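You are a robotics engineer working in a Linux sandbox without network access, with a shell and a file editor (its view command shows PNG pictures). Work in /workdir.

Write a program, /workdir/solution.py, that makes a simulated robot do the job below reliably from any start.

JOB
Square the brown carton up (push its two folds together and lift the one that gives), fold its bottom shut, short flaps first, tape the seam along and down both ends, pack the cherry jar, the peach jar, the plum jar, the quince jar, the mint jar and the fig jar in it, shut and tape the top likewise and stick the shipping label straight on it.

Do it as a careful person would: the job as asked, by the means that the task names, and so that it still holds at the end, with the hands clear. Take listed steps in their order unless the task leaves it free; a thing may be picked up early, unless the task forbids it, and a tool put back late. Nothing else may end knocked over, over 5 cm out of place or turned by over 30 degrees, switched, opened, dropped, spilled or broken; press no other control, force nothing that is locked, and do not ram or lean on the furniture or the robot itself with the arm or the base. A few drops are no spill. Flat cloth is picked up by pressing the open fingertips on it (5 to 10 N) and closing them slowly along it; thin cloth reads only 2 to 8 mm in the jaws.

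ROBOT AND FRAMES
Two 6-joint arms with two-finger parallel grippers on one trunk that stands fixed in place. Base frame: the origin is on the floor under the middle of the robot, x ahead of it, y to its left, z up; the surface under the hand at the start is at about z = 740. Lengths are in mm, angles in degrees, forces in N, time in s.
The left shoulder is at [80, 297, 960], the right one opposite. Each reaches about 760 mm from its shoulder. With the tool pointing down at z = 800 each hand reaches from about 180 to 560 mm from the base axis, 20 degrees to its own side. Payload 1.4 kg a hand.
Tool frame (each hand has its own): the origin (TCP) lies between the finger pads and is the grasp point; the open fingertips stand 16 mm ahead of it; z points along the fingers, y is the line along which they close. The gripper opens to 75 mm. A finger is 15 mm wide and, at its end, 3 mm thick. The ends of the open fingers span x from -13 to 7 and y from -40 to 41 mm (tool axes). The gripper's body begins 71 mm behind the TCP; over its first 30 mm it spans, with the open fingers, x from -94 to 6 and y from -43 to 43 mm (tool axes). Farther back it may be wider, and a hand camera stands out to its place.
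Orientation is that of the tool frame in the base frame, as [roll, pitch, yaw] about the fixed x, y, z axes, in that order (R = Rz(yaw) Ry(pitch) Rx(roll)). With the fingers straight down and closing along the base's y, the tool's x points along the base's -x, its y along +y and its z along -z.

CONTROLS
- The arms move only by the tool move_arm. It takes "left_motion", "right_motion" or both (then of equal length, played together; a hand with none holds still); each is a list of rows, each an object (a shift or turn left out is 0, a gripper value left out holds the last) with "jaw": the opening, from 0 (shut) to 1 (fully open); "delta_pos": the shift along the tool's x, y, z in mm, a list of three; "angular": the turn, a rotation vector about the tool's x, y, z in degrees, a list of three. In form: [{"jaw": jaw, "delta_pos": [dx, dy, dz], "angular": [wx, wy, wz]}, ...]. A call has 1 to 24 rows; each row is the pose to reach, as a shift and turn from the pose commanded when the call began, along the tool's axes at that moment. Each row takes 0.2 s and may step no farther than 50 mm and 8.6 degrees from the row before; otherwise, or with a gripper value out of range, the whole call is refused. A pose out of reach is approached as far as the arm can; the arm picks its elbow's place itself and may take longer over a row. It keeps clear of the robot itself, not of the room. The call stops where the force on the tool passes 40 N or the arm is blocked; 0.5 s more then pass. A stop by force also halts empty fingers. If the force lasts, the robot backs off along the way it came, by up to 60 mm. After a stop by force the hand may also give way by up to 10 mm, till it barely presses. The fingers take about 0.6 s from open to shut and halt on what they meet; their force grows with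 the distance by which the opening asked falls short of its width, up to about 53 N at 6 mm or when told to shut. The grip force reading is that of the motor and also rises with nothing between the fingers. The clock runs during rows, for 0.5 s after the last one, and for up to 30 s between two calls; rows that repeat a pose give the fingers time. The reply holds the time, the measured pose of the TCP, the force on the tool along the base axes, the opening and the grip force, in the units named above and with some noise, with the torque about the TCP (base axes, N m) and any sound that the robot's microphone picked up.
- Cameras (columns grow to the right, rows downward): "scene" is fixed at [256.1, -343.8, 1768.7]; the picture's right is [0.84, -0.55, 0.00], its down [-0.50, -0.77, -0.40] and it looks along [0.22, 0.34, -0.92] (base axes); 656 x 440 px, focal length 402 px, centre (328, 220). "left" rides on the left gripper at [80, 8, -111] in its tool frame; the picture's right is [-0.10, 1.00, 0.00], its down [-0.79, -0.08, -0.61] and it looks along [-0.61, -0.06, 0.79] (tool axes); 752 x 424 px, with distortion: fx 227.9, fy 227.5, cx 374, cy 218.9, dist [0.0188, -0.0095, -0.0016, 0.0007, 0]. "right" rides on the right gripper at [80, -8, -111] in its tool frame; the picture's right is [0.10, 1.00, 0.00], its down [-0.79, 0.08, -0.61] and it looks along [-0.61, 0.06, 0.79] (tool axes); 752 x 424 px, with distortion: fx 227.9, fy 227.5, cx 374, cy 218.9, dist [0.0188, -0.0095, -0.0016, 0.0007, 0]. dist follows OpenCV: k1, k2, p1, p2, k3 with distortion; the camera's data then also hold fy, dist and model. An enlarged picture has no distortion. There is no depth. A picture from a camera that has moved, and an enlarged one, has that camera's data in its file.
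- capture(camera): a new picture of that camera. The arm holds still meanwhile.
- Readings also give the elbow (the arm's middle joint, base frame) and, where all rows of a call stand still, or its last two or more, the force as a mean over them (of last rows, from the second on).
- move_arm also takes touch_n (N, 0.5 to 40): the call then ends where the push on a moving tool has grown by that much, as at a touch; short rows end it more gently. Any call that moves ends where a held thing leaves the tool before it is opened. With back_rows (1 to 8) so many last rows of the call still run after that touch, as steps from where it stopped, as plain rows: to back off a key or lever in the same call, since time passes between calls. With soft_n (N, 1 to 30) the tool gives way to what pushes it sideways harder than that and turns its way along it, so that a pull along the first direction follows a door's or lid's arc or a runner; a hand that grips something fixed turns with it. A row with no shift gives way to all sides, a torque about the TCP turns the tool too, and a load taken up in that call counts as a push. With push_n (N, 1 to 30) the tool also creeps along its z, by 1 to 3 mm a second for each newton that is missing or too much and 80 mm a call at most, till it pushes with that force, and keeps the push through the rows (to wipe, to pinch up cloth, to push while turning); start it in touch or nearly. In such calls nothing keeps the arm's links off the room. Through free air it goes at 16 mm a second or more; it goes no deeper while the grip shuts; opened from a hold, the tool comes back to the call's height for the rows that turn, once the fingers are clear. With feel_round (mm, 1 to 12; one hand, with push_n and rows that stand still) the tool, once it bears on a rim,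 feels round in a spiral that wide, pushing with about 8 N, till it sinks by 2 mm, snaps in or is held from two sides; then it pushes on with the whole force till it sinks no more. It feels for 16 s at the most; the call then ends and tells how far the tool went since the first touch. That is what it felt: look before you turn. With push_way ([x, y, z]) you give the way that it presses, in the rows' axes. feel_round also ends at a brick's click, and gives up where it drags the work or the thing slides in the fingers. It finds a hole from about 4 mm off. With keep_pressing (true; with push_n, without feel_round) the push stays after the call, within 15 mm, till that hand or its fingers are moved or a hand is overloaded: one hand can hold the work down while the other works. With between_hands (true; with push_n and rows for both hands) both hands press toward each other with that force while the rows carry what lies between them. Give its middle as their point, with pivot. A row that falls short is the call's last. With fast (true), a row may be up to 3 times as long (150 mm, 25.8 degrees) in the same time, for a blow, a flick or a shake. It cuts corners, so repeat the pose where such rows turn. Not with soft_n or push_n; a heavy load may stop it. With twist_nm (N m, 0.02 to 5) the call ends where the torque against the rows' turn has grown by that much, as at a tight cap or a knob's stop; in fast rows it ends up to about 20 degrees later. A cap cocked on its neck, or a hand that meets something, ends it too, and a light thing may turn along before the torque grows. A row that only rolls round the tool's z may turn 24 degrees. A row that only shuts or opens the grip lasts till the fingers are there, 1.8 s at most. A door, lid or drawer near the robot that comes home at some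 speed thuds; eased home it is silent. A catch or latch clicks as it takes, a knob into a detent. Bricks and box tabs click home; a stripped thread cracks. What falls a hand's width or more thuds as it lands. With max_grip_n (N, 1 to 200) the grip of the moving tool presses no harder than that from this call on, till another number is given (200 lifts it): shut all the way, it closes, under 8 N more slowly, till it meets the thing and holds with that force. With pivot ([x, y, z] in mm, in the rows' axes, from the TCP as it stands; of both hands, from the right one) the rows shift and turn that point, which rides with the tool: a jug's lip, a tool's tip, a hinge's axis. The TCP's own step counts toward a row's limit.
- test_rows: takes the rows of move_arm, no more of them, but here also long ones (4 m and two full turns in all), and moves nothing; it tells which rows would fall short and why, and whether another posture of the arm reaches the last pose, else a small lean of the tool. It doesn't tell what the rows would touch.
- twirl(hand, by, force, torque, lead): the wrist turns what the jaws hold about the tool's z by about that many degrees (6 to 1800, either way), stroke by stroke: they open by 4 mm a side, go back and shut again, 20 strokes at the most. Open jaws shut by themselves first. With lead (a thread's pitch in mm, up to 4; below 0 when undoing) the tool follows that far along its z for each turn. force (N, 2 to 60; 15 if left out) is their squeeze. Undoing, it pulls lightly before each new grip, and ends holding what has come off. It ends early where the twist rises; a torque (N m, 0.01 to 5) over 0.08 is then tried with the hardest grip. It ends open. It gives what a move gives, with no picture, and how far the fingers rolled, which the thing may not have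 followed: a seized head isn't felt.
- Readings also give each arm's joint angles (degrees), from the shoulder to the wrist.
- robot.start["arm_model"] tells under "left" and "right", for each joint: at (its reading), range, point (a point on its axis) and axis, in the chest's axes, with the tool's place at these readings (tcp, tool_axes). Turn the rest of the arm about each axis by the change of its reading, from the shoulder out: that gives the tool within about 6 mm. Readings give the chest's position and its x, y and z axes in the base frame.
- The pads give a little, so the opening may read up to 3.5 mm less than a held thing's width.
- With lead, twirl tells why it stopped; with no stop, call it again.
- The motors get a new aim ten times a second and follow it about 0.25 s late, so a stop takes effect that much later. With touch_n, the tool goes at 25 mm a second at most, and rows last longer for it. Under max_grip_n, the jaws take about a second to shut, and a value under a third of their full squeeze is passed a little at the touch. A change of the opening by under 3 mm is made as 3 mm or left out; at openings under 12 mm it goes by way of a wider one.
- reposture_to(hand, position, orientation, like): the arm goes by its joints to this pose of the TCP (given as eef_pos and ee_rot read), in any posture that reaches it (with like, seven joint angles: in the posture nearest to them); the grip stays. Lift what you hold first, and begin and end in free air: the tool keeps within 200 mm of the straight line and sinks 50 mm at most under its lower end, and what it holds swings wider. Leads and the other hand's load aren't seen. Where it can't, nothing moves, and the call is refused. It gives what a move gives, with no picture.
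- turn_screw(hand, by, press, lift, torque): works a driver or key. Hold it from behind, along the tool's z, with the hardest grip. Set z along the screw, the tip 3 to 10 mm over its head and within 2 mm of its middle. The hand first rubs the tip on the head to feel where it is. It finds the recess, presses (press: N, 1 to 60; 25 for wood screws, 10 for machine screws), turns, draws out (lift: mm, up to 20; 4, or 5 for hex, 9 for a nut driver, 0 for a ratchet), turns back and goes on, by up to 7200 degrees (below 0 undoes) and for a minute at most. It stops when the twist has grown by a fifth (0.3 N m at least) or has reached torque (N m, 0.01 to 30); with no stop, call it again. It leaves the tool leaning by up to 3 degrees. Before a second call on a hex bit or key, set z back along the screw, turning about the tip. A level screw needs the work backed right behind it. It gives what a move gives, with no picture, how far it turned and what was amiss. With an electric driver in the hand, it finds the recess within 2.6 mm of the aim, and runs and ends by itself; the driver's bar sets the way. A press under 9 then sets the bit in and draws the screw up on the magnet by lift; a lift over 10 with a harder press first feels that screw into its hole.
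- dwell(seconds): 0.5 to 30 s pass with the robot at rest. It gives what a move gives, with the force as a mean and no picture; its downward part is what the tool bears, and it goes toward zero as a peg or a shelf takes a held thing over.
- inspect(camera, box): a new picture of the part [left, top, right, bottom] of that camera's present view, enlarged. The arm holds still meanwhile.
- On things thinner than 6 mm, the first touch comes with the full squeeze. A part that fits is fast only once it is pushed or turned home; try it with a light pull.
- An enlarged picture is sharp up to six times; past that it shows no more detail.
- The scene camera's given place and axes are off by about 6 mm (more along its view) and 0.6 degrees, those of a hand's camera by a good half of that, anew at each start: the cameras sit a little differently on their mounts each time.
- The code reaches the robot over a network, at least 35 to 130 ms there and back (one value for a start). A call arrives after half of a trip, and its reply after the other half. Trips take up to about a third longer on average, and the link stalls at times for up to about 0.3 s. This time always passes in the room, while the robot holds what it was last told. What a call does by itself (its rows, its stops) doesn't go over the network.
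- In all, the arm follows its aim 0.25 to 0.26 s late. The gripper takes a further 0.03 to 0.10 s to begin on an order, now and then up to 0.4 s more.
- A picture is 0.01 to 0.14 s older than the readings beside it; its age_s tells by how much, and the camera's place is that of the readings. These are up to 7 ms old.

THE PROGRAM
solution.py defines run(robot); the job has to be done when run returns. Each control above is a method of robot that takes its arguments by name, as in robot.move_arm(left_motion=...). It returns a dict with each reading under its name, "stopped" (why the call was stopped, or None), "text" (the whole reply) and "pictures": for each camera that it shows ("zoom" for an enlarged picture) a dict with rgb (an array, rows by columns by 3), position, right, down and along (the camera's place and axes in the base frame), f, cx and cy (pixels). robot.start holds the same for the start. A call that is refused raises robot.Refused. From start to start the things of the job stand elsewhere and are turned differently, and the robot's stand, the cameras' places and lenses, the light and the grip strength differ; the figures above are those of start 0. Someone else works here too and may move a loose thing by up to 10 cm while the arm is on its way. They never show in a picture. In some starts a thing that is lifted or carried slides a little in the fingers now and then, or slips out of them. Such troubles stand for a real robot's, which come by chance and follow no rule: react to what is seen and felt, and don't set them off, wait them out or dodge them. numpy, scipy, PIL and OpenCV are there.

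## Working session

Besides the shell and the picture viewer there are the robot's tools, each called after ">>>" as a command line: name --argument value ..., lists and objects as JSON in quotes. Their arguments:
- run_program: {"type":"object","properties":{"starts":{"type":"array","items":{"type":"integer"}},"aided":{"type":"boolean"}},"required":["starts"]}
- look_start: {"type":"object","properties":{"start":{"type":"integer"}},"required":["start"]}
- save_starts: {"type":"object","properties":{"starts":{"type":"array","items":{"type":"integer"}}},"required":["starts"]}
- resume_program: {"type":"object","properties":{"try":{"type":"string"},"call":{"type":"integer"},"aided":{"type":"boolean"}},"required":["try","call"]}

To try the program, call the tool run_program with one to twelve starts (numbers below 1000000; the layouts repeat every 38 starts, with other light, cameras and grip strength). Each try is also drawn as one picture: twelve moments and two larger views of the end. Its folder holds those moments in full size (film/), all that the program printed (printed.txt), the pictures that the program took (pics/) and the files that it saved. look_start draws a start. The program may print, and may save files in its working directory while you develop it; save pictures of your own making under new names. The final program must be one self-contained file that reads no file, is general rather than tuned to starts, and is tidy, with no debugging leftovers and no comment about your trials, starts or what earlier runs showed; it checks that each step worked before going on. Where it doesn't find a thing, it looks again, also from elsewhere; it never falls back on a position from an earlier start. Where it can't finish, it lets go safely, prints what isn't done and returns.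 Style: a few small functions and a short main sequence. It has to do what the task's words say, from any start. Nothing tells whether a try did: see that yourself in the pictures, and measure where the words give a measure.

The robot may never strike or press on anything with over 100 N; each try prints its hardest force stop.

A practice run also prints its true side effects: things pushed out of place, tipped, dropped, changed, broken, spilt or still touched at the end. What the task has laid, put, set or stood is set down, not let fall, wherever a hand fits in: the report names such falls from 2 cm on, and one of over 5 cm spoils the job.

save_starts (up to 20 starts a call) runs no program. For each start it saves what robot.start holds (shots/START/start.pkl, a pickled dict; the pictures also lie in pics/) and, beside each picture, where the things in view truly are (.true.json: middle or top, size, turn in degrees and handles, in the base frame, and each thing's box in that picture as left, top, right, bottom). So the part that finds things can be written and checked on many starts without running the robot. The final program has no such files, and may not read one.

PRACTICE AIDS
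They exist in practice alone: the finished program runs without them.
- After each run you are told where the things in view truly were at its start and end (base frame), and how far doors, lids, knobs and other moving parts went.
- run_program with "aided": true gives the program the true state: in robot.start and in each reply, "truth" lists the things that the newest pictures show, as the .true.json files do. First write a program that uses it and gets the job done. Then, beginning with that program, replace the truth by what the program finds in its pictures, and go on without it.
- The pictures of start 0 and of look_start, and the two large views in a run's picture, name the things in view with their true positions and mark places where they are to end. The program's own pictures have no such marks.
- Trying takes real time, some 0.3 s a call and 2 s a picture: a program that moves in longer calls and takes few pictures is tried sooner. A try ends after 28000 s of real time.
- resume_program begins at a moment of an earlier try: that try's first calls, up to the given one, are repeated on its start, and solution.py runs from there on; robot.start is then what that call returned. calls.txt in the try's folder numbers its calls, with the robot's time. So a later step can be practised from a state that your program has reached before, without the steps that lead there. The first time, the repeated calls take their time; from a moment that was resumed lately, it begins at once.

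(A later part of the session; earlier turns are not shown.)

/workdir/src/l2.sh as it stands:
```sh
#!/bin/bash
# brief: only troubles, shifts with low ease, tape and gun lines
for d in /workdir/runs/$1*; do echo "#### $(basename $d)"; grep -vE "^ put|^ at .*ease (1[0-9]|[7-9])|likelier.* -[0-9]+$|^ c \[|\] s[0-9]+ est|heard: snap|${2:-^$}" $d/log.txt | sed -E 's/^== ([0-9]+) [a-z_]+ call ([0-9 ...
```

```bash
cd /workdir/src; ./l2.sh 109 "^ tape |gun in hand|^ shift.*ease (1[0-9]|[6-9])|^ fold|^ touch" 230
```

```text
#### 109_start0
=0@0 =1@51 TROUBLE 1 the jar is not in the fingers take:1209 < move_jar:1300 < clear_jars:1307
 [94] | l [536 356 781] off [3 3 -2] P[0 1 -0] w0.0 | r [282 -225 1072] off [3 4 4] P[0 1 0] w0.0
 [95] tr1 est [469 -1 -10 178 0 0 0 0] sup [] lw:2
 truth {'cherry': [309.0, 326.0, 770.0], 'peach': [607.0, 285.0, 770.0], 'plum': [406.0, 545.0, 770.0], 'quince': [450.0, 271.0, 770.0], 'mint': [448.0, 475.0, 770.0], 'fig': [324.0, 558.0, 770.0], 'label': [539.0, -456.0, 815.0]}
=2@135 =3@147 TROUBLE 2 the flap is not in the fingers check_flap_held:1657 < open_tube:1673 < square_up:1717
 [193] | l [496 18 796] off [3 0 -2] P[-2 3 4] w0.0 | r [451 -102 782] off [4 3 6] P[-2 -1 1] w0.0
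 [194] tr2 est [473 1 28 178 0 0 0 0] sup [0.96, 1.0, 0.98] bw:178 lw:2
 [223] STOP stopped in row 2 (right hand): the force on the tool passed its limit at 55 N (the re []
TROUBLE 3 stopped in row 2 (right hand): the force on the to check:340 < hook_flap:1639 < square_up:1717
=4@298 TROUBLE 4 the flaps do not stay down check_flaps:1799 < fold_bottom_shorts:1811
=5@377 =6@416 =7@473 =8@530 =9@646 =10@711 =11@754 =12@812 =13@845 =14@858 
#### 109_start1
=0@0 =1@51 =2@124 =3@136 =4@213 =5@257 =6@296 =7@354  at [477 -30 -13] ease 20
 shift hug lr [477 -30 -13] to [430 30 0] ease 2
=8@411 =9@535 =10@600  at [463 10 -38] ease 5
=11@643  at [467 9 -38] ease 6
 [680] heard: rip, snap, rip
=12@701  label skew 2.4 1.0 (array([12., -40., 47]), {'size': [76.0, 114.0, 0.0], 'yaw': -131.0, 'tilt': 0, 'foot_top_z': [835.0, 835.0]}) -39.0
=13@733 =14@746 
#### 109_start16
=0@0 =1@51 =2@129 =3@141  [170] STOP stopped in row 1 (right hand): the force on the tool passed its limit at 48 N (the re []
TROUBLE 1 stopped in row 1 (right hand): the force on the to check:340 < touch_down:353 < _t:2308 < skim:1618 < hook_flap:1634 < square_up:1717
 [172] | l [521 -41 758] off [-0 -0 -0] P[1 -1 -2] w0.0 | r [377 -174 742] off [-0 -0 -0] P[2 1 -2] w56.1
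 [173] tr1 est [496 -53 17 178 0 0 0 0] sup [0.96, 0.97, 0.99] bw:178 lw:2
=4@249 =5@293 =6@332 =7@388  at [477 -30 -14] ease 20
 shift hug lr [477 -30 -14] to [425 30 0] ease 3
=8@448 =9@562 =10@627  at [466 -3 -37] ease 6
=11@671  at [468 -8 -36] ease 6
 [679] STOP stopped in row 9 (right hand): the held thing left the tool; the commanded pose is no []
TROUBLE 2 stopped in row 9 (right hand): the held thing left check:340 < travel:1008 < tape_seam:1945
 [681] | l [278 234 1066] off [-0 -0 -0] P[-0 0 0] w0.0 | r [511 -488 866] off [-0 -0 -0] P[1 -1 -5] w0.0
 [682] tr2 est [468 -8 -36 93 52 88 52 88] sup [0.8, 0.85, 0.93] true [480 -1 787] az -34 up 1.00 btf:53 ftf:53 ltf:89 lw:88
 truth {'cherry': [494.0, 22.0, 774.0], 'peach': [512.0, -80.0, 778.0], 'plum': [558.0, -12.0, 778.0], 'quince': [458.0, -39.0, 774.0], 'mint': [401.0, 2.0, 778.0], 'fig': [442.0, 66.0, 778.0], 'label': [751.0, -509.0, 815.0], 'gu
TROUBLE 3 the right hand cannot reach its work travel:993 < take:1201 < take_gun:1323 < park_gun:1348 < keep_parked:1358 < tape_seam:1942
TROUBLE 4 the right hand cannot reach its work travel:993 < take:1201 < take_gun:1323 < park_gun:1348 < keep_parked:1358 < tape_seam:1942
TROUBLE 5 the right hand cannot reach its work travel:993 < take:1201 < take_gun:1323 < park_gun:1348 < keep_parked:1358 < tape_seam:1942
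TROUBLE 6 the right hand cannot reach its work travel:993 < take:1201 < take_gun:1323 < park_gun:1348 < keep_parked:1358 < tape_seam:1942
FAILED AssertionError() 
#### 109_start25
=0@0 =1@51 =2@103 =3@114 =4@196 =5@239  at [417 23 -35] ease 5
=6@279  at [415 17 -36] ease 5
=7@337  at [431 14 -4] ease 20
=8@396 =9@514 =10@579  at [464 -22 -41] ease 6
=11@623  at [466 -23 -41] ease 6
 [660] heard: rip, snap, rip
=12@681  label skew 0.5 1.0 (array([-4., -25., 47]), {'size': [76.0, 114.0, 0.0], 'yaw': 49.0, 'tilt': 0, 'foot_top_z': [835.0, 835.0]}) -41.0
=13@714 =14@726 
#### 109_start28
=0@0 =1@69 =2@95 =3@107 =4@184 =5@227  at [471 -38 -34] ease 25
=6@266 =7@324  at [478 -39 -13] ease 21
=8@381  at [395 76 -26] ease 20
=9@497  [508] STOP ["left hand: row 1 (row 1: the arm can't take that pose from this posture; short by 0.0 mm and 3.0 degrees)"]
=10@563  at [467 -18 -38] ease 6
=11@606  [643] heard: rip, snap, rip
=12@664  label skew 1.6 1.0 (array([8., -27., 47]), {'size': [76.0, 114.0, 0.0], 'yaw': -129.0, 'tilt': 0, 'foot_top_z': [835.0, 835.0]}) -38.0
=13@698 =14@711 
#### 109_start29
=0@0 =1@51 =2@131 =3@143 =4@223 =5@266  at [460 -38 -35] ease 6
 at [460 -38 -35] ease 25
=6@305  at [459 -45 -34] ease 6
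=7@363  at [478 -41 -14] ease 20
=8@420 =9@539 =10@604  at [463 -17 -38] ease 5
=11@648  at [463 -19 -36] ease 5
 [685] heard: rip, snap, rip
=12@706  label skew 0.1 1.0 (array([2., -33., 47]), {'size': [76.0, 114.0, 0.0], 'yaw': 53.0, 'tilt': 0, 'foot_top_z': [835.0, 835.0]}) -36.0
=13@739 =14@752 
#### 109_start30
=0@0 =1@51  [70] STOP stopped in row 6 (left hand): the held thing left the tool; the commanded pose is now []
TROUBLE 1 stopped in row 6 (left hand): the held thing left check:340 < travel:1008 < put:1234 < store_jar:1291 < move_jar:1301 < clear_jars:1307
 [72] | l [598 321 928] off [-0 -0 -0] P[0 -0 -1] w0.0 | r [282 -227 1073] off [-0 -0 -0] P[-0 -0 1] w0.0
 [73] tr1 est [471 25 -12 178 0 0 0 0] sup [] lw:2
 truth {'cherry': [300.0, 463.0, 770.0], 'peach': [497.0, 355.0, 770.0], 'plum': [610.0, 302.0, 765.0], 'quince': [400.0, 555.0, 770.0], 'mint': [477.0, 267.0, 770.0], 'fig': [516.0, 443.0, 770.0], 'label': [559.0, -413.0, 815.0],
=2@131 =3@143 =4@223 =5@266  at [472 -38 -34] ease 25
=6@305  [312] STOP stopped in row 5 (right hand): the held thing left the tool; the commanded pose is no []
TROUBLE 2 stopped in row 5 (right hand): the held thing left check:340 < travel:1008 < tape_seam:1945
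 [314] | l [276 232 1066] off [-0 -0 -0] P[0 -0 -1] w0.0 | r [361 -643 849] off [-0 -0 -0] P[-0 -1 -5] w0.0
 [315] tr2 est [475 -39 -35 87 52 90 52 90] sup [0.95, 0.83, 0.88] true [474 -37 861] az -36 up -1.00 bbf:53 fbf:53 rw:87
 truth {'cherry': [300.0, 463.0, 770.0], 'peach': [497.0, 355.0, 770.0], 'plum': [406.0, 365.0, 770.0], 'quince': [400.0, 555.0, 770.0], 'mint': [450.0, 482.0, 770.0], 'fig': [341.0, 591.0, 770.0], 'label': [559.0, -413.0, 815.0],
 likelier (0, 2) 52 8
=7@383  at [477 -38 -13] ease 20
=8@440  at [391 82 -26] ease 20
 at [392 82 -26] ease 20
 at [392 82 -26] ease 20
=9@557 =10@622  at [466 -15 -38] ease 6
=11@665  [672] STOP stopped in row 5 (right hand): the held thing left the tool; the commanded pose is no []
TROUBLE 3 stopped in row 5 (right hand): the held thing left check:340 < travel:1008 < tape_seam:1945
=12@741 =13@773 =14@786 
#### 109_start33
=0@0 TROUBLE 1 not all things were found survey:1110
 [69] | l [279 230 1069] off [-1 1 0] P[-1 -1 1] w0.0 | r [279 -228 1068] off [-1 0 -0] P[-3 -1 4] w0.0
 [70] tr1 est [491 32 -0 178 0 0 0 0] sup [] lw:2 rw:2
TROUBLE 2 not all things were found survey:1110
 [145] | l [276 229 1069] off [-3 -0 1] P[-1 -1 -0] w0.0 | r [276 -228 1069] off [-3 1 0] P[-3 -1 4] w0.0
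 [146] tr2 est [493 31 -1 178 0 0 0 0] sup [] lw:2 rw:2
TROUBLE 3 not all things were found survey:1110
=1@297 TROUBLE 4 the jar was not found locate:1170 < take:1203 < move_jar:1300 < clear_jars:1307
TROUBLE 5 the jar is not in the fingers take:1209 < move_jar:1300 < clear_jars:1307
=2@459 =3@471 =4@533 =5@576 =6@615 =7@678 =8@737 =9@858 =10@923 =11@966 =12@1021 =13@1053 =14@1068 
#### 109_start34
=0@0 =1@51  [72] STOP stopped in row 5 (left hand): the held thing left the tool; the commanded pose is now []
TROUBLE 1 stopped in row 5 (left hand): the held thing left check:340 < travel:1008 < put:1234 < store_jar:1291 < move_jar:1301 < clear_jars:1307
 [74] | l [678 293 877] off [-0 -0 -0] P[0 -0 -1] w0.0 | r [282 -227 1073] off [-0 -0 -0] P[-0 -0 0] w0.0
 [75] tr1 est [477 -48 -18 178 0 0 0 0] sup [] lw:2 
 truth {'cherry': [705.0, 242.0, 770.0], 'peach': [422.0, 351.0, 770.0], 'plum': [663.0, -29.0, 770.0], 'quince': [566.0, 370.0, 770.0], 'mint': [399.0, 543.0, 770.0], 'fig': [495.0, 213.0, 770.0], 'label': [706.0, -473.0, 815.0]}
=2@158 =3@169 =4@250 =5@294  at [425 8 -34] ease 6
=6@333  at [428 5 -33] ease 6
=7@394  at [443 -3 -6] ease 20
=8@451 =9@567 =10@634  at [461 -13 -39] ease 4
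=11@677  at [463 -14 -38] ease 5
=12@737  label skew 1.3 1.0 (array([-10., -39., 47]), {'size': [76.0, 114.0, 0.0], 'yaw': 53.0, 'tilt': 0, 'foot_top_z': [835.0, 835.0]}) -38.0
=13@769 =14@781 
#### 109_start37
=0@0 =1@51 =2@90 =3@104  [140] STOP stopped in row 2 (right hand): the force on the tool passed its limit at 67 N (the re []
TROUBLE 1 stopped in row 2 (right hand): the force on the to check:340 < hook_flap:1639 < square_up:1717
 [142] | l [451 60 756] off [-0 -0 -0] P[1 -2 -3] w0.0 | r [363 -113 742] off [-0 -0 -0] P[1 2 -3] w55.7
 [143] tr1 est [432 39 38 178 0 0 0 0] sup [0.97, 0.99, 0.8] bw:178 lw:2 
 [171] STOP stopped in row 3 (right hand): the force on the tool passed its limit at 41 N (the re []
TROUBLE 2 stopped in row 3 (right hand): the force on the to check:340 < skim:1621 < hook_flap:1634 < square_up:1717
 [173] | l [453 60 757] off [-0 -0 -0] P[1 -1 -2] w0.0 | r [361 -113 742] off [-0 -0 -0] P[2 2 -3] w56.0
 [174] tr2 est [434 40 38 178 0 0 0 0] sup [0.8, 1.0, 0.97] bw:178 lw:2 
=4@248 =5@291  at [464 -36 -35] ease 25
=6@330 =7@386  at [478 -41 -14] ease 20
=8@445  at [393 75 -27] ease 20
 at [394 77 -26] ease 20
 at [392 75 -26] ease 20
 at [392 78 -27] ease 20
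 at [392 76 -26] ease 20
 at [393 77 -27] ease 20
=9@565  [576] STOP ["left hand: row 1 (row 1: the arm can't take that pose from this posture; short by 0.0 mm and 3.0 degrees)"]
=10@631  at [467 -6 -37] ease 6
=11@674  [710] heard: rip, snap, rip
=12@730  label skew 0.3 1.0 (array([5., -28., 47]), {'size': [76.0, 114.0, 0.0], 'yaw': 53.0, 'tilt': 0, 'foot_top_z': [835.0, 835.0]}) -37.0
=13@763 =14@778 
```

```bash
cd /workdir/src; cat main.py tape.py; cat /workdir/runs/109_start{16,37,0}/stops.txt | grep -i force | cut -c1-260
```

```text
# ---------------------------------------------------------------- the job

STEPS = [survey, clear_jars, park_gun, square_up, fold_bottom_shorts, fold_bottom_longs, tape_seam, turn_over,
         pack_jars, fold_top_shorts, fold_top_longs, tape_seam, stick_label, return_gun]


def back_off(cell, side):
    """Lets a hand's push go, and takes the hand out of the work; it draws back farther from card that it pinches."""
    arm = cell.arm[side]
    for _ in range(3):
        pinching = 1 < arm.width < 8
        ways = [raised(arm.true() @ pose((0, 0, -back)), up) for back, up in (((55, 0), (45, 25), (35, 60)) if pinching else ((10, 60), (40, 30), (50, 0), (0, 0)))]
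        with suppress(Trouble):
            cell.go(side, arm.true(), push=0 * Z, jaw=None if arm.thing or arm.width < 1 else arm.width + 20, hold=2)
            cell.go(side, max(ways, key=lambda T: min(margin(side, T), 2)), step=15)
        if not pinching or cell.grip(side, 0) < 1:
            return


def let_go(cell):
    """Gets both hands clear and empty, and finds what they have missed or lost."""
    for side, arm in cell.arm.items():
        if arm.thing and abs(arm.width - arm.thing.width) > 8:
            arm.missed, T = arm.thing, arm.true() @ inv(arm.grip)
            cell.release(side, (*T[:2, 3], bearing(T[:3, 0])), 40)
        back_off(cell, side)
    for side in (RIGHT, LEFT):
        with suppress(Trouble):
            if not cell.arm[side].thing and not cell.arm[side].missed:
                cell.rest(side)
    for side, arm in cell.arm.items():
        if arm.missed:
            (seek_jar if isinstance(arm.missed, Jar) else seek_gun)(cell, side, arm.missed)
        elif isinstance(arm.thing, Jar):
            follow_jars(cell, side)
            store_jar(cell, side)
        elif arm.thing:
            put(cell, side, arm.thing.state)
        arm.missed = None
        arm.unload()


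def attempt(cell, step, tries=10):
    """Does a step; after a trouble it clears up and tries again. Returns whether the step was done."""
    for arm in cell.arm.values():
        arm.barred.clear()
    for k in range(tries):
        try:
            if k:
                let_go(cell)
            if k and cell.room.gun_home:
                see_carton(cell)
            step(cell)
            return True
        except (Trouble, cell.robot.Refused) as trouble:
            print(f'{step.__name__}: {trouble}')
    return False


def run(robot):
    cell = Cell(robot)
    for k, step in enumerate(STEPS):
        if not attempt(cell, step):
            attempt(cell, let_go, 3)
            if cell.room.gun_park is not None:
                attempt(cell, return_gun, 2)
            print('not done:', ', '.join(left.__name__ for left in STEPS[k:]))
            return


# ---------------------------------------------------------------- taping

ROLLER, TOP = vec(104.5, -60, 29), 47.7


def gun_at(x, z, slope, y=0):
    """The gun upright over the seam, with its roller's middle here and its handle rising by slope toward the robot."""
    s, c = sincos(slope)
    return held((x, y, z), frame(-Y, vec(c, 0, -s)), ROLLER)


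def astride(bend):
    """The open fingers on both long flaps at this bend: pose and opening."""
    point = flap_point(2, bend, 0, 53)
    return held((-47, 0, point[2]), rot(Y, -28) @ DOWN, (0, 0, 16)), 2 * point[1]


BESIDE_SEAM = touching((-80, 62, TOP), rot(X, -30) @ rot(Y, -25) @ DOWN @ rot(Z, 10))
TAPE_WAY = [gun_at(*stop) for stop in ((148, 90, 85), (145, -10, 85), (127, 72, 83), (-105, 63, 75), (-113, 63, 55), (-128, 63, 48),
                                       (-136, 30, 44), (-128.5, -10, 44), (-145, 35, 58))]
TAPE_NEEDS = [(RIGHT, G @ WORK_GRIP) for G in TAPE_WAY] + [(BOTH, (BESIDE_SEAM, G @ WORK_GRIP)) for G in TAPE_WAY[4:6]]
TAPE_NEEDS += [(LEFT, T) for T in (astride(90)[0], raised(astride(50)[0], 30), BESIDE_SEAM, raised(BESIDE_SEAM, 30))]
TAPE_BODY = np.vstack([at(G, Gun().outline()) for G in TAPE_WAY[:3]])


def press_seam(cell, F):
    first = min(cell.room.carton.state[[4, 6]].min(), 60)
    T, opening = astride(first)
    cell.travel(LEFT, raised(F @ T, 30), jaw=opening)
    confirm(cell)
    for bend in np.linspace(first, 90, 4):
        T, opening = astride(bend)
        cell.go(LEFT, F @ T, jaw=opening, push=-0.5 * max(bend - 45, 0) * Z, step=6)


def roll(cell, F, *stops, push=(0, 0), step=6):
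    """Takes the roller through these stops. Returns whether tape was heard to come off the roll."""
    cell.heard = ''
    cell.go(RIGHT, *[F @ gun_at(*stop) @ cell.arm[RIGHT].grip for stop in stops], push=F[:3, :3] @ (push[0], 0, push[1]), step=step)
    return 'rip' in cell.heard


def tape_end(cell, F, x, slope, first, last):
    """Rolls on the end wall at x from one height to another, and again harder if no tape comes."""
    way = -np.sign(x)
    for force in (7, 10):
        roll(cell, F, (x - 10 * way, first, slope))
        roll(cell, F, (x, first, slope), step=4)
        roll(cell, F, *[(x, first, slope)] * 2, push=(force * way, 0))
        if roll(cell, F, (x, last, slope), push=(force * way, 0)):
            return roll(cell, F, (x, last, slope), (x - 8 * way, last, slope))
        roll(cell, F, (x - 10 * way, last, slope))
    raise Trouble('the tape does not stick to the end')


def draw_tape(cell, F):
    """Rolls up the far end, along the seam and down the near end; the left hand makes way once the roller holds the flaps."""
    roll(cell, F, (148, 90, 85), (145, 0, 85), step=25)
    tape_end(cell, F, 128, 85, -10, 34)
    roll(cell, F, (134, 72, 83), (104, 70, 83), (98, 64, 83))
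    roll(cell, F, (96, 63, 83), (96, 62, 83), push=(0, -12))
    cell.lift(25, LEFT)
    cell.go(LEFT, raised(F @ BESIDE_SEAM, 30), jaw=0)
    cell.press({LEFT: F @ BESIDE_SEAM}, {LEFT: -18 * Z})
    if not roll(cell, F, (60, 62, 82), (20, 62, 80), (-20, 62, 78), (-60, 62, 76), (-102, 62, 75), push=(0, -11), step=10):
        raise Trouble('the tape does not stick to the seam')
    roll(cell, F, (-110, 64, 55), (-128, 65, 48), (-138, 50, 44), step=8)
    tape_end(cell, F, -128, 44, 32, -10)
    roll(cell, F, (-145, 35, 58), (-140, 70, 75), (-100, 100, 82), (-40, 130, 82, -50), step=12)
    cell.room.carton.state[4:8] = 90


def tape_seam(cell):
    if cell.room.carton.state[[4, 6]].min() < 89:
        keep_parked(cell)
        F = bring(cell, TAPE_NEEDS, TAPE_BODY, 0.5)
        take_gun(cell, [WORK_GRIP])
        cell.travel(RIGHT, F @ gun_at(140, 130, 80, -110) @ cell.arm[RIGHT].grip)
        press_seam(cell, F)
        seen = check_gun(cell)
        planned, spare = [margin(RIGHT, F @ TAPE_WAY @ grip).min() for grip in (WORK_GRIP, cell.arm[RIGHT].grip)]
        if not seen or spare < min(planned - 4, 0):
            raise Trouble('the gun has slipped in the fingers')
        cell.arm[RIGHT].spot = at(inv(cell.arm[RIGHT].grip), ROLLER)
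        draw_tape(cell, F)
        cell.lift(40, LEFT)
        cell.rest(LEFT)
        put(cell, RIGHT, cell.room.gun_park)
    check_flaps(cell, (0, 2), 52, 45)
left_force: [3.3, 3.0, 8.9]
left_grip_force: 45.5
right_force: [-8.3, -4.0, 11.6]
right_grip_force: 0.0
stopped in row 1 (right hand): the force on the tool passed its limit at 48 N (the readings are from after the stop); the commanded pose is now the measured one
left_force: [0.1, 0.1, 0.9]
left_grip_force: 45.1
right_force: [0.8, 0.5, 0.1]
right_grip_force: 39.9
left_force: [1.6, 2.4, 7.8]
left_grip_force: 44.5
right_force: [-0.7, -6.8, 13.0]
right_grip_force: 0.1
stopped in row 2 (right hand): the force on the tool passed its limit at 67 N (the readings are from after the stop); the commanded pose is now the measured one
left_force: [0.6, 3.3, 9.3]
left_grip_force: 44.7
right_force: [-4.2, -6.1, 10.6]
right_grip_force: 0.1
stopped in row 3 (right hand): the force on the tool passed its limit at 41 N (the readings are from after the stop); the commanded pose is now the measured one
left_force: [-3.5, 5.5, -2.4]
left_mean force: [-3.1, 4.19, -1.05]
left_grip_force: 0.1
right_force: [-0.1, -0.8, -0.4]
right_mean force: [-0.53, -0.44, -0.47]
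right_grip_force: 44.4
left_force: [1.0, 3.8, 10.1]
left_grip_force: 40.8
right_force: [-9.4, -5.4, 12.4]
right_grip_force: 0.1
stopped in row 2 (right hand): the force on the tool passed its limit at 55 N (the readings are from after the stop); the commanded pose is now the measured one
```

```bash
cd /workdir/src; cat fetch.py plan.py; tail -25 /workdir/runs/109_start16/log.txt | cut -c1-700; ls /workdir/runs/109_start16
```

```text
# ---------------------------------------------------------------- picking up and putting down

def locate(cell, side, thing):
    """Finds a thing anew from where the hand is, else from elsewhere."""
    for distance in (None, 330, 420):
        view = cell.look(side, vec(*thing.state[:2], TABLE + 40), distance) if distance else cell.view(side)
        if cell.room.renew([view], thing):
            return
    raise Trouble(f'the {thing.name} was not found')


def seek_jar(cell, side, jar):
    """Finds a jar that may have been moved or knocked over."""
    views = cell.look_round(side, jar.state, 290)
    spot, score = cell.room.likeliest_lid(views, jar.state[:2] + spread((200, 200), (3, 3)), [jar])
    if score > 0.45:
        jar.state, jar.lying = vec(*spot, 0), False
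    elif cell.room.find_fallen(views, jar, 200, 90):
        jar.state, jar.moves = max(jar.state, jar.state + 180 * Z, key=lambda state: lid_end(views, state)), 0
    else:
        raise Trouble('a jar was not found')


def seek_gun(cell, side, gun):
    """Finds the gun, which may have fallen and rolled off."""
    with suppress(Trouble):
        return locate(cell, side, gun)
    found = spotted_gun([cell.look(side, vec(x, y, TABLE + 40), 400) for x, y in ((280, -560), (520, -560), (520, -200), (280, -200))])
    if not found:
        raise Trouble('the tape gun was not found')
    gun.state = found.state


def take(cell, side, thing, choose):
    """Picks a thing up with the grip that choose gives for its present place. Returns the tool's pose in the thing's frame."""
    arm = cell.arm[side]
    arm.missed = thing
    for _ in range(4):
        T = choose()
        cell.travel(side, raised(T, 70), jaw=thing.opening)
        grip = inv(thing.pose()) @ T
        locate(cell, side, thing)
        if norm(gap(cell.goal(side), raised(thing.pose() @ grip, 70))[:3]) < 12:
            T = thing.pose() @ grip
            cell.go(side, raised(T, 40), T, step=14, hold=1)
            grip = grip @ nudged(np.eye(4), gap(np.eye(4), inv(T) @ arm.true()) * (1, 0, 1, 0, 1, 0))
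            if abs(cell.grip(side, 0) - thing.width) > 6:
                raise Trouble(f'the {thing.name} is not in the fingers')
            cell.load(side, thing, grip)
            arm.missed = None
            cell.go(side, raised(T, 12), step=8)
            return grip
    raise Trouble(f'the {thing.name} does not keep still')


def check_gun(cell):
    """Finds out how the gun has shifted in the fingers. Returns whether it could be seen."""
    arm, view = cell.arm[RIGHT], cell.view(RIGHT)
    gun, states = HeldGun(arm.true(), arm.grip), spread((20, 0, 0, 36), (2, 1, 1, 2))
    borne, shown = contrast([view], gun, np.array([gun.pose(state) for state in states]) @ inv(gun.pose()), (2, 4))
    gun.state = states[(borne / (shown + 20)).argmax()]
    change, _, support = refine(view, gun, np.diag(np.r_[5, 3, 2, 6, np.zeros(48)] ** 2), reaches=(14, 10, 6, 4, 3, 2, 2))
    cell.fit = gun.state + change[:4], support
    if support > 0.4:
        cell.room.lifted.remove(arm.thing)
        cell.load(RIGHT, arm.thing, inv(gun.pose(gun.state + change[:4])) @ gun.tool)
    return support > 0.4


def put(cell, side, place):
    """Sets what the hand holds down at this x, y and yaw."""
    arm = cell.arm[side]
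    cell.travel(side, raised(arm.thing.pose(place) @ arm.grip, 70))
    if arm.thing is cell.room.gun and arm.grip[0, 0] > 0:
        check_gun(cell)
    T = arm.thing.pose(place) @ arm.grip
    if isinstance(arm.thing, Jar) and cell.touch_down(side, T, (62, 56, 50)) > 56:
        cell.room.kept.append(solid((0, 0, 0), (0, 0, LID), 0, placed(*place)))
        raise Trouble('something stands where the jar is to go')
    cell.go(side, raised(T, 12), step=10)
    cell.go(side, raised(T, -1), step=5, hold=1)
    cell.release(side, place, arm.thing.opening)
    cell.go(side, raised(T, 70), step=18)


def follow_jars(cell, side):
    """Looks whether the jars on the table are still where they are thought to be."""
    jars = [jar for jar in cell.room.jars if jar not in cell.room.lifted]
    if jars:
        views = cell.look_round(side, np.mean([jar.state for jar in jars], 0), 380)
        for jar in jars:
            cell.room.renew(views, jar, True)


def jar_grips(side, spot, leans):
    azimuth = bearing(spot[:2] - SHOULDER[side][:2])
    ways = [(lean, yaw) for lean in leans for yaw in (range(-105, 106, 15) if lean <= 0 else (-25, 0, 25))]
    return [pose((*spot[:2], TABLE + 55 - abs(lean) / 8), rot(Z, azimuth + yaw) @ rot(Y, -lean) @ DOWN) for lean, yaw in ways], np.array(ways)


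# Grips across a lying jar; with the first three it can be stood up.
ACROSS = np.array([pose((-3, 0, 44), rot(Z, 180 * (lean < 0)) @ rot(Y, -lean) @ DOWN) for lean in (55, -45, 45, 90, -90, 70, -70, 110, -110, 130, -130)])


def jar_grip(cell, side, jar, leans=(0, 15, 30, 40, 50, 57, 64, -15, -30)):
    """The best grip on a jar, upright if that can be, and its ease."""
    grips, ways = jar_grips(side, jar.state, leans)
    grips, costs = (jar.pose() @ ACROSS, 6 * (np.arange(len(ACROSS)) > 2)) if jar.lying else (grips, np.abs(ways) @ (0.1, 0.01))
    best, ease = cell.easiest(side, [[T, raised(T, 70)] for T in grips], [jar], 68, costs, 9)
    return grips[best], ease


def astray(spots, spare=0):
    """How far jars at these spots are from the store left of the work, where the left hand can take them from above."""
    reach = norm(spots[..., :2] - SHOULDER[LEFT][:2], axis=-1)
    return np.maximum(315 + 2 * spare - spots[..., 1], 0) / 3 + np.maximum(reach + spare - 445, 0)


def store_jar(cell, side):
    """Stands the jar in this hand in the store, or as far toward it as the hand can. One that this grip cannot stand up is laid where the next grip can."""
    jar, grip = cell.arm[side].thing, cell.arm[side].grip
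    jar.lying &= grip[2, 2] > -0.48
    L = inv(placed(0, 0, 0)) @ jar.pose((0, 0, 0))
    needs = [(side, raised(L @ T, h)) for T in [grip] + [ACROSS[int(grip[1, 1] < 0)]] * int(jar.lying) for h in (0, 70)]
    spots = grid(np.arange(240, 640, 15), np.arange(-100, 600 if side == LEFT else 140, 15), range(-90, 91, 15))
    spots[:, 2] -= bearing(grip[:3, 1]) - 90
    spots[:, 2] += bearing((spots - SHOULDER[side]).T)
    costs = astray(spots, 15) / 8 - np.minimum(spots[:, 1], 540) / 150 - spots[:, 0] / 300
    place, ease = cell.best_place(spots, TABLE, needs, at(L, np.vstack([disc(0, 0, 30, 27), np.outer((5, 30, 56), Z)])), [jar], disc(0, 0, 0, 25), costs, 68, 9)
    put(cell, side, place if ease > 2 or margin(side, jar.pose() @ grip) < 0 else jar.state)
    jar.moves += 1


def move_jar(cell, jars):
    """Stores the handiest of these jars."""
    eases = {(side, jar): min(jar_grip(cell, side, jar)[1], 7) - 5 * (side == RIGHT) - 3 * jar.moves + astray(jar.state) / 500 for side in SIDES for jar in jars}
    side, jar = max(eases, key=eases.get)
    cell.rest(OTHER[side])
    take(cell, side, jar, lambda: jar_grip(cell, side, jar)[0])
    store_jar(cell, side)


def clear_jars(cell):
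    """Stores the jars that lie, stand in the way of the work or stand too far off to be packed."""
    while strays := [jar for jar in cell.room.jars if jar.moves < 3 and (jar.lying or astray(jar.state) > 0 or jar_grip(cell, LEFT, jar, (0,))[1] < 1)]:
        move_jar(cell, strays)


# The gun is moved with the hand's camera toward its butt, but can only be worked with the camera toward its roller.
CARRY_GRIPS = [pose((-120 + 0.9 * lean, -27, 23), rot(Y, -lean) @ DOWN) for lean in (30, 20, 10, 0)]
WORK_GRIP = pose((-75.5, -27, 25), rot(Y, -21) @ DOWN @ rot(Z, 180))


def gun_grip(cell, grips, *places):
    """The one of these grips that best suits where the gun lies and these other places, and its ease."""
    options = [[raised(G @ grip, h) for G in (cell.room.gun.pose(), *places) for h in (0, 70)] for grip in grips]
    best, ease = cell.easiest(RIGHT, options, [cell.room.gun], 55, np.arange(len(grips)) / 2, 8)
    return options[best][0], ease


def take_gun(cell, grips, *places):
    return take(cell, RIGHT, cell.room.gun, lambda: gun_grip(cell, grips, *places)[0])


def shove_gun(cell):
    """Pushes the gun off from the robot by its roll."""
    gun = cell.room.gun
    way = [gun.pose() @ held((x, 4, z), rot(Z, 90) @ DOWN) for x, z in ((-68, 90), (-68, 25), (-5, 25), (-25, 25), (-25, 90))]
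    cell.travel(RIGHT, way[0], jaw=0)
    cell.go(RIGHT, *way[1:], step=10)
    gun.state[:2] = at(gun.pose(), 45 * X)[:2]
    locate(cell, RIGHT, gun)


def gun_park(cell, grips):
    """A place for the gun off to the right that suits these grips and the working grip."""
    gun, spots = cell.room.gun, grid(np.arange(200, 620, 15), np.arange(-660, -150, 15), range(-180, 180, 10))
    costs = np.maximum(at(frames(spots), gun.outline())[..., 1].max(1) + 400, 0) / 15
    needs = [(RIGHT, raised(grip, h)) for grip in grips + [WORK_GRIP] for h in (0, 70)]
    return cell.best_place(spots, TABLE, needs, gun.outline(), [gun], disc(0, 0, 0, 60), costs, 55, 12)[0]


def park_gun(cell):
    """Lays the gun out of the way, turned so that it can be taken for work."""
    if margin(RIGHT, cell.room.gun.pose() @ CARRY_GRIPS[-1]) < 0 and cell.room.gun.state[0] < 420:
        shove_gun(cell)
    cell.room.gun_grips.append(take_gun(cell, CARRY_GRIPS + [WORK_GRIP] * bool(cell.room.gun_grips)))
    cell.room.gun_park = gun_park(cell, cell.room.gun_grips[:1] + cell.room.gun_grips[-1:])
    put(cell, RIGHT, cell.room.gun_park)
    cell.rest(RIGHT)


def keep_parked(cell):
    """Parks the gun anew if a fall has left it elsewhere."""
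    off = cell.room.gun.state - cell.room.gun_park
    if norm(off[:2]) > 50 or abs(wrapped(off[2])) > 20:
        park_gun(cell)


def return_gun(cell):
    """Lays the gun back where it was, or as near there as the hand gets."""
    places = cell.room.gun_home.state + np.outer((0, 12, 24, 32), X)
    place = places[np.minimum(margin(RIGHT, frames(places) @ np.array(CARRY_GRIPS)[:, None]).max(0), 2).argmax()]
    if gun_grip(cell, CARRY_GRIPS, placed(*place))[1] < -3:
        keep_parked(cell)
    take_gun(cell, CARRY_GRIPS, placed(*place))
    put(cell, RIGHT, place)
    cell.rest()


# ---------------------------------------------------------------- keeping clear

def hand_points(width):
    """Points on the skin of a hand with its jaws this wide open, in tool axes: 24 on the fingers, then the rest."""
    finger = np.vstack([np.linspace(FINGER[k], FINGER[k + 4], 3) for k in (1, 3, 5, 7)]) + (0, width / 2, 0)
    return np.vstack([finger, finger * (1, -1, 1), grid((-94, -60, -27, 7), (-44, 0, 44), (-68, -90)), grid((-75, -13), (-32, 32), (-125, -160, -195)), CAMERA])


def limb(side, T, width, load=np.zeros((0, 3))):
    """Hand, load, forearm and the motor that stands out from the wrist as balls: their centres and radii."""
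    hand, q = at(T, np.vstack([hand_points(width), load])), joints(side, T)
    (s, c), (up, back) = sincos(-SIGN[side] * q[..., :1]), sincos(q[..., 1:4].sum(-1, keepdims=True))
    motor = at(T, [WRIST]) + 62 * np.stack([-back * c, -back * s, up], -1)
    return np.concatenate([hand, forearm(side, q), motor], -2), np.r_[np.zeros(hand.shape[-2]), 70, [42] * 5, 32]


def apart(one, other):
    """The gap between two limbs."""
    return (norm(one[0][..., None, :] - other[0][..., None, :, :], axis=-1) - one[1][:, None] - other[1]).min((-1, -2))


def merit(ease, enough):
    """Ease counts for nothing past enough, and much where it is scant."""
    return np.minimum(ease, enough) + 8 * np.minimum(ease - 4, 0)


def frames(spots, z=TABLE):
    """The poses of these rows of x, y and yaw."""
    return moves_about(np.zeros(3), spots * (1, 1, 0) + z * Z, spots * Z)


def mirrored(side, target, azimuth, dip, spin, distance):
    """A gaze that is given for the left hand, for either hand."""
    k = SIGN[side]
    return gaze(vec(*target) * (1, k, 1), k * azimuth, dip, k * spin, distance)


REST = {side: mirrored(side, (440, 20, 790), -55, 40, 15, 520) for side in SIDES}
OTHER = {LEFT: RIGHT, RIGHT: LEFT}


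class Cell(Rig):
    """The robot in its room."""

    def __init__(self, robot):
        super().__init__(robot)
        self.room = Room()

    def view(self, side):
        return View(self.arm[side], self.arm[OTHER[side]], self.call('capture', camera=side)['pictures'][side])

    def load(self, side, thing, grip):
        """Notes that the hand holds the thing, with the tool at grip in the thing's frame. What is held far from its weight may droop."""
        arm = self.arm[side]
        arm.thing, arm.grip, arm.load = thing, grip, at(inv(grip), thing.outline())
        arm.weight, arm.centre = thing.weight, at(inv(grip), thing.centre)
        if arm.centre[0] < -60:
            arm.load = np.vstack([arm.load, arm.load @ rot(Y, 22).T])
        self.room.lifted.append(thing)

    def release(self, side, place, opening):
        """Lets go of what the hand holds, which now stands at this x, y and yaw."""
        arm = self.arm[side]
        arm.thing.state = vec(*place)
        self.room.lifted.remove(arm.thing)
        arm.unload()
        self.grip(side, opening)

    def ease(self, side, poses, but=(), width=0):
        """About how many degrees or double millimetres the arm has to spare at each pose, before its limits, the table, a thing or a pose that it failed to reach."""
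        (centres, radii), marks = limb(side, poses, width), [0 * Z, WRIST, LENS]
        barred = [norm(at(poses, marks) - at(T, marks), axis=-1).max(-1) / 3 - 12 for T in self.arm[side].barred]
        return np.min([margin(side, poses), self.room.clearance(centres, but, radii) / 2, (centres[..., 24:, 2].min(-1) - TABLE + 6) / 2, *barred], 0)

    def easiest(self, side, options, but=(), width=0, costs=0, enough=15):
        """The index and ease of the best of these options, each of which is some poses that are all needed."""
        eases = self.ease(side, np.array(options), but, width).min(1)
        best = (merit(eases, enough) - costs).argmax()
        return best, eases[best]

    def freedom(self, side, poses, width):
        """How far the arm and its load keep from the table, the things and the other arm at each pose."""
        other = self.arm[OTHER[side]]
        centres, radii = own = limb(side, poses, width, self.arm[side].load)
        gaps = self.room.clearance(centres, (), radii), centres[..., 2].min(-1) - TABLE, apart(own, limb(other.side, other.goal, other.jaw, other.load)) - 25
        return np.min(gaps, 0)

    def travel(self, side, T, jaw=None):
        """Takes the hand to T through free air."""
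        A, width = self.goal(side), max(self.arm[side].jaw, jaw or 0)
        if norm(gap(A, T)) < 0.1 and jaw in (None, self.arm[side].jaw):
            return
        if margin(side, T) < -6:
            raise Trouble(f'the {side} hand cannot reach its work')
        exits, entries = [[[]] + [[B] for B in (raised(E, 40), raised(E, 90), raised(E, 160), E @ pose((0, 0, -70)), pose((0, 110 * SIGN[side], 30)) @ E,
                                                sweep(side, E, REST[side], 2)[0]) if margin(side, B) > 3] for E in (A, T)]

        def rated(stops):
            path = np.array([P for a, b in zip([A] + stops, stops + [T]) for P in sweep(side, a, b)])
            room = np.minimum(self.freedom(side, path, width), 6 * margin(side, path) + 10)
            return (np.maximum(28 - room, 0) ** 2).sum() / 20 + len(path), room, path

        ways = [rated([])]
        if ways[0][1].min() < 28:
            ways += [rated(first + middle + last) for first in exits for last in entries for middle in ([], [REST[side]])]
        _, room, path = min(ways, key=lambda way: way[0])
        if room.min() < min(0, room[0], room[-1]) - 3:
            raise Trouble(f'the {side} hand has no free way')
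        self.go(side, *path, jaw=jaw, push=(0, 0, 0), step=45)
        if norm(self.arm[side].force()) > 14:
            self.settle(side)
            self.go(side, T)

    def rest(self, *sides):
        for side in sides or SIDES:
            self.travel(side, REST[side], jaw=None if self.arm[side].thing else 0)

    def look(self, side, target, distance=330, skew=0, slope=70):
        """A view of the target, as near to this skew from the arm's own direction and to this slope as the arm can."""
        azimuth = bearing(target - SHOULDER[side]) + skew
        ways = grid((-30, 0, 30), (70, 60, 50, 40), (-40, 0, 40), (0, 80))
        options = [[gaze(target, azimuth + aside, dip, spin, distance + more)] for aside, dip, spin, more in ways]
        self.travel(side, options[self.easiest(side, options, costs=np.abs(ways - (0, slope, 0, 0)) @ (0.02, 0.2, 0.02, 0.05))[0]][0])
        return self.view(side)

    def look_round(self, side, spot, distance):
        """Views of a spot on the table from three sides."""
        return [self.look(side, vec(*spot[:2], TABLE + 30), distance, skew, 50) for skew in (-50, 0, 50)]

    def best_place(self, spots, z, needs, body, but, feet, costs=0, width=0, enough=18):
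        """Of these places for a thing, the one at which the hands' needs (side, pose in the thing's frame) and its body fit best, and how well."""
        places, pairs, needs = frames(spots, z), [T for side, T in needs if side == BOTH], [need for need in needs if need[0] != BOTH]
        scores = np.min([margin(side, places @ T) for side, T in needs] + [self.room.vacant(at(places, feet)).min(1) / 2], 0)
        costs = costs + 0 * scores
        rank = merit(scores, enough) - costs
        best = (-np.inf, None, None)
        for part in np.array_split(np.argsort(-rank), len(rank) // 200 + 1):
            if rank[part[0]] <= best[0]:
                break
            F = places[part]
            eases = np.min([scores[part], self.room.clearance(at(F, body), but) / 2, *[self.ease(side, F @ T, but, width) for side, T in needs],
                            *[(apart(limb(LEFT, F @ A, 0), limb(RIGHT, F @ B, 0)) - 35) / 2 for A, B in pairs]], 0)
            merits = merit(eases, enough) - costs[part]
            best = max(best, (merits.max(), spots[part[merits.argmax()]], eases[merits.argmax()]), key=lambda entry: entry[0])
        return best[1:]
 fold long 90 n 10 lag8/-1 f6,8
 likelier (0, 2) 0 -397
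 [671] s10 est [468 -8 -36 93 52 88 52 88] sup [0.97, 0.8, 0.85] true [480 -2 787] az -35 up 1.00 btf:53 bw:92 ftf:53 lbf:90 ltf:89 lw:88 rtf:89
== 11 tape_seam call 671 t 1297
 at [468 -8 -36] ease 6
 [679] STOP stopped in row 9 (right hand): the held thing left the tool; the commanded pose is no []
TROUBLE 2 stopped in row 9 (right hand): the held thing left check:340 < travel:1008 < tape_seam:1945
 [681] | l [278 234 1066] off [-0 -0 -0] P[-0 0 0] w0.0 | r [511 -488 866] off [-0 -0 -0] P[1 -1 -5] w0.0
 [682] tr2 est [468 -8 -36 93 52 88 52 88] sup [0.8, 0.85, 0.93] true [480 -1 787] az -34 up 1.00 btf:53 ftf:53 lbf:90 ltf:89 lw:88
 truth {'cherry': [494.0, 22.0, 774.0], 'peach': [512.0, -80.0, 778.0], 'plum': [558.0, -12.0, 778.0], 'quince': [458.0, -39.0, 774.0], 'mint': [401.0, 2.0, 778.0], 'fig': [442.0, 66.0, 778.0], 'label': [751.0, -509.0, 815.0], 'gun': [538.0, -517.0, 769.0], 'feeder': [775.0, -516.0, 777.0]}
TROUBLE 3 the right hand cannot reach its work travel:993 < take:1201 < take_gun:1323 < park_gun:1348 < keep_parked:1358 < tape_seam:1942
 [692] | l [279 229 1069] off [-0 0 1] P[1 0 -0] w0.0 | r [277 -229 1067] off [-2 -0 -1] P[-1 -2 1] w0.0
 [693] tr3 est [464 -7 -36 94 52 88 52 88] sup [0.93, 0.89, 0.87] true [480 -2 787] az -35 up 1.00 btf:53 bw:92 ftf:53 lbf:90 ltf:89 lw:88 rtf:89
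TROUBLE 4 the right hand cannot reach its work travel:993 < take:1201 < take_gun:1323 < park_gun:1348 < keep_parked:1358 < tape_seam:1942
 [704] | l [280 231 1068] off [1 2 -1] P[0 0 1] w0.0 | r [279 -229 1070] off [-1 0 1] P[3 2 -3] w0.0
 [705] tr4 est [462 -7 -36 93 52 88 52 88] sup [0.0, 0.93, 0.88] true [480 -2 787] az -35 up 1.00 btf:53 bw:92 ftf:53 lbf:90 ltf:89 lw:88 rtf:89
TROUBLE 5 the right hand cannot reach its work travel:993 < take:1201 < take_gun:1323 < park_gun:1348 < keep_parked:1358 < tape_seam:1942
 [716] | l [280 229 1068] off [1 0 0] P[1 0 -1] w0.0 | r [281 -227 1069] off [1 2 1] P[2 2 -2] w0.0
 [717] tr5 est [462 -8 -36 93 52 88 52 88] sup [0.0, 0.94, 0.85] true [480 -2 787] az -35 up 1.00 btf:53 bw:92 ftf:53 lbf:90 ltf:89 lw:88 rtf:89
TROUBLE 6 the right hand cannot reach its work travel:993 < take:1201 < take_gun:1323 < park_gun:1348 < keep_parked:1358 < tape_seam:1942
 [728] | l [279 229 1069] off [-0 -0 1] P[2 -0 -2] w0.0 | r [279 -229 1068] off [0 -0 0] P[2 2 -2] w0.0
 [729] tr6 est [461 -8 -36 94 52 88 52 88] sup [0.0, 0.93, 0.85] true [480 -2 787] az -35 up 1.00 btf:53 bw:92 ftf:53 lbf:90 ltf:89 lw:88 rtf:89
FAILED AssertionError() 
 [729] | l [279 229 1069] off [-0 -0 1] P[2 -0 -2] w0.0 | r [279 -229 1068] off [0 -0 0] P[2 2 -2] w0.0
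 [730] fail est [461 -8 -36 94 52 88 52 88] sup [0.0, 0.93, 0.85] true [480 -2 787] az -35 up 1.00 btf:53 bw:92 ftf:53 lbf:90 ltf:89 lw:88 rtf:89
calls.txt
fail.jpg
film
film.png
folds.txt
log.txt
mark0.pkl
mark1.pkl
mark10.pkl
mark11.pkl
mark2.pkl
mark3.pkl
mark4.pkl
mark5.pkl
mark6.pkl
mark7.pkl
mark8.pkl
mark9.pkl
mark99.pkl
pics
printed.txt
q373.jpg
refind.pkl
s10.jpg
s3.jpg
s4.jpg
s5.jpg
s6.jpg
s7.jpg
s8.jpg
s9.jpg
solution.py
stops.txt
tr1.jpg
tr2.jpg
tr3.jpg
tr4.jpg
tr5.jpg
tr6.jpg
v1_0.jpg
v1_1.jpg
v1_2.jpg
v1_3.jpg
v2_0.jpg
v2_1.jpg
v2_2.jpg
v2_3.jpg
v3_0.jpg
v3_1.jpg
v3_2.jpg
v3_3.jpg
v4_0.jpg
v4_1.jpg
v4_2.jpg
v4_3.jpg
v5_0.jpg
v5_1.jpg
v5_2.jpg
v5_3.jpg
v6_0.jpg
v6_1.jpg
v6_2.jpg
v6_3.jpg
```

View /workdir/runs/109_start16/tr2.jpg

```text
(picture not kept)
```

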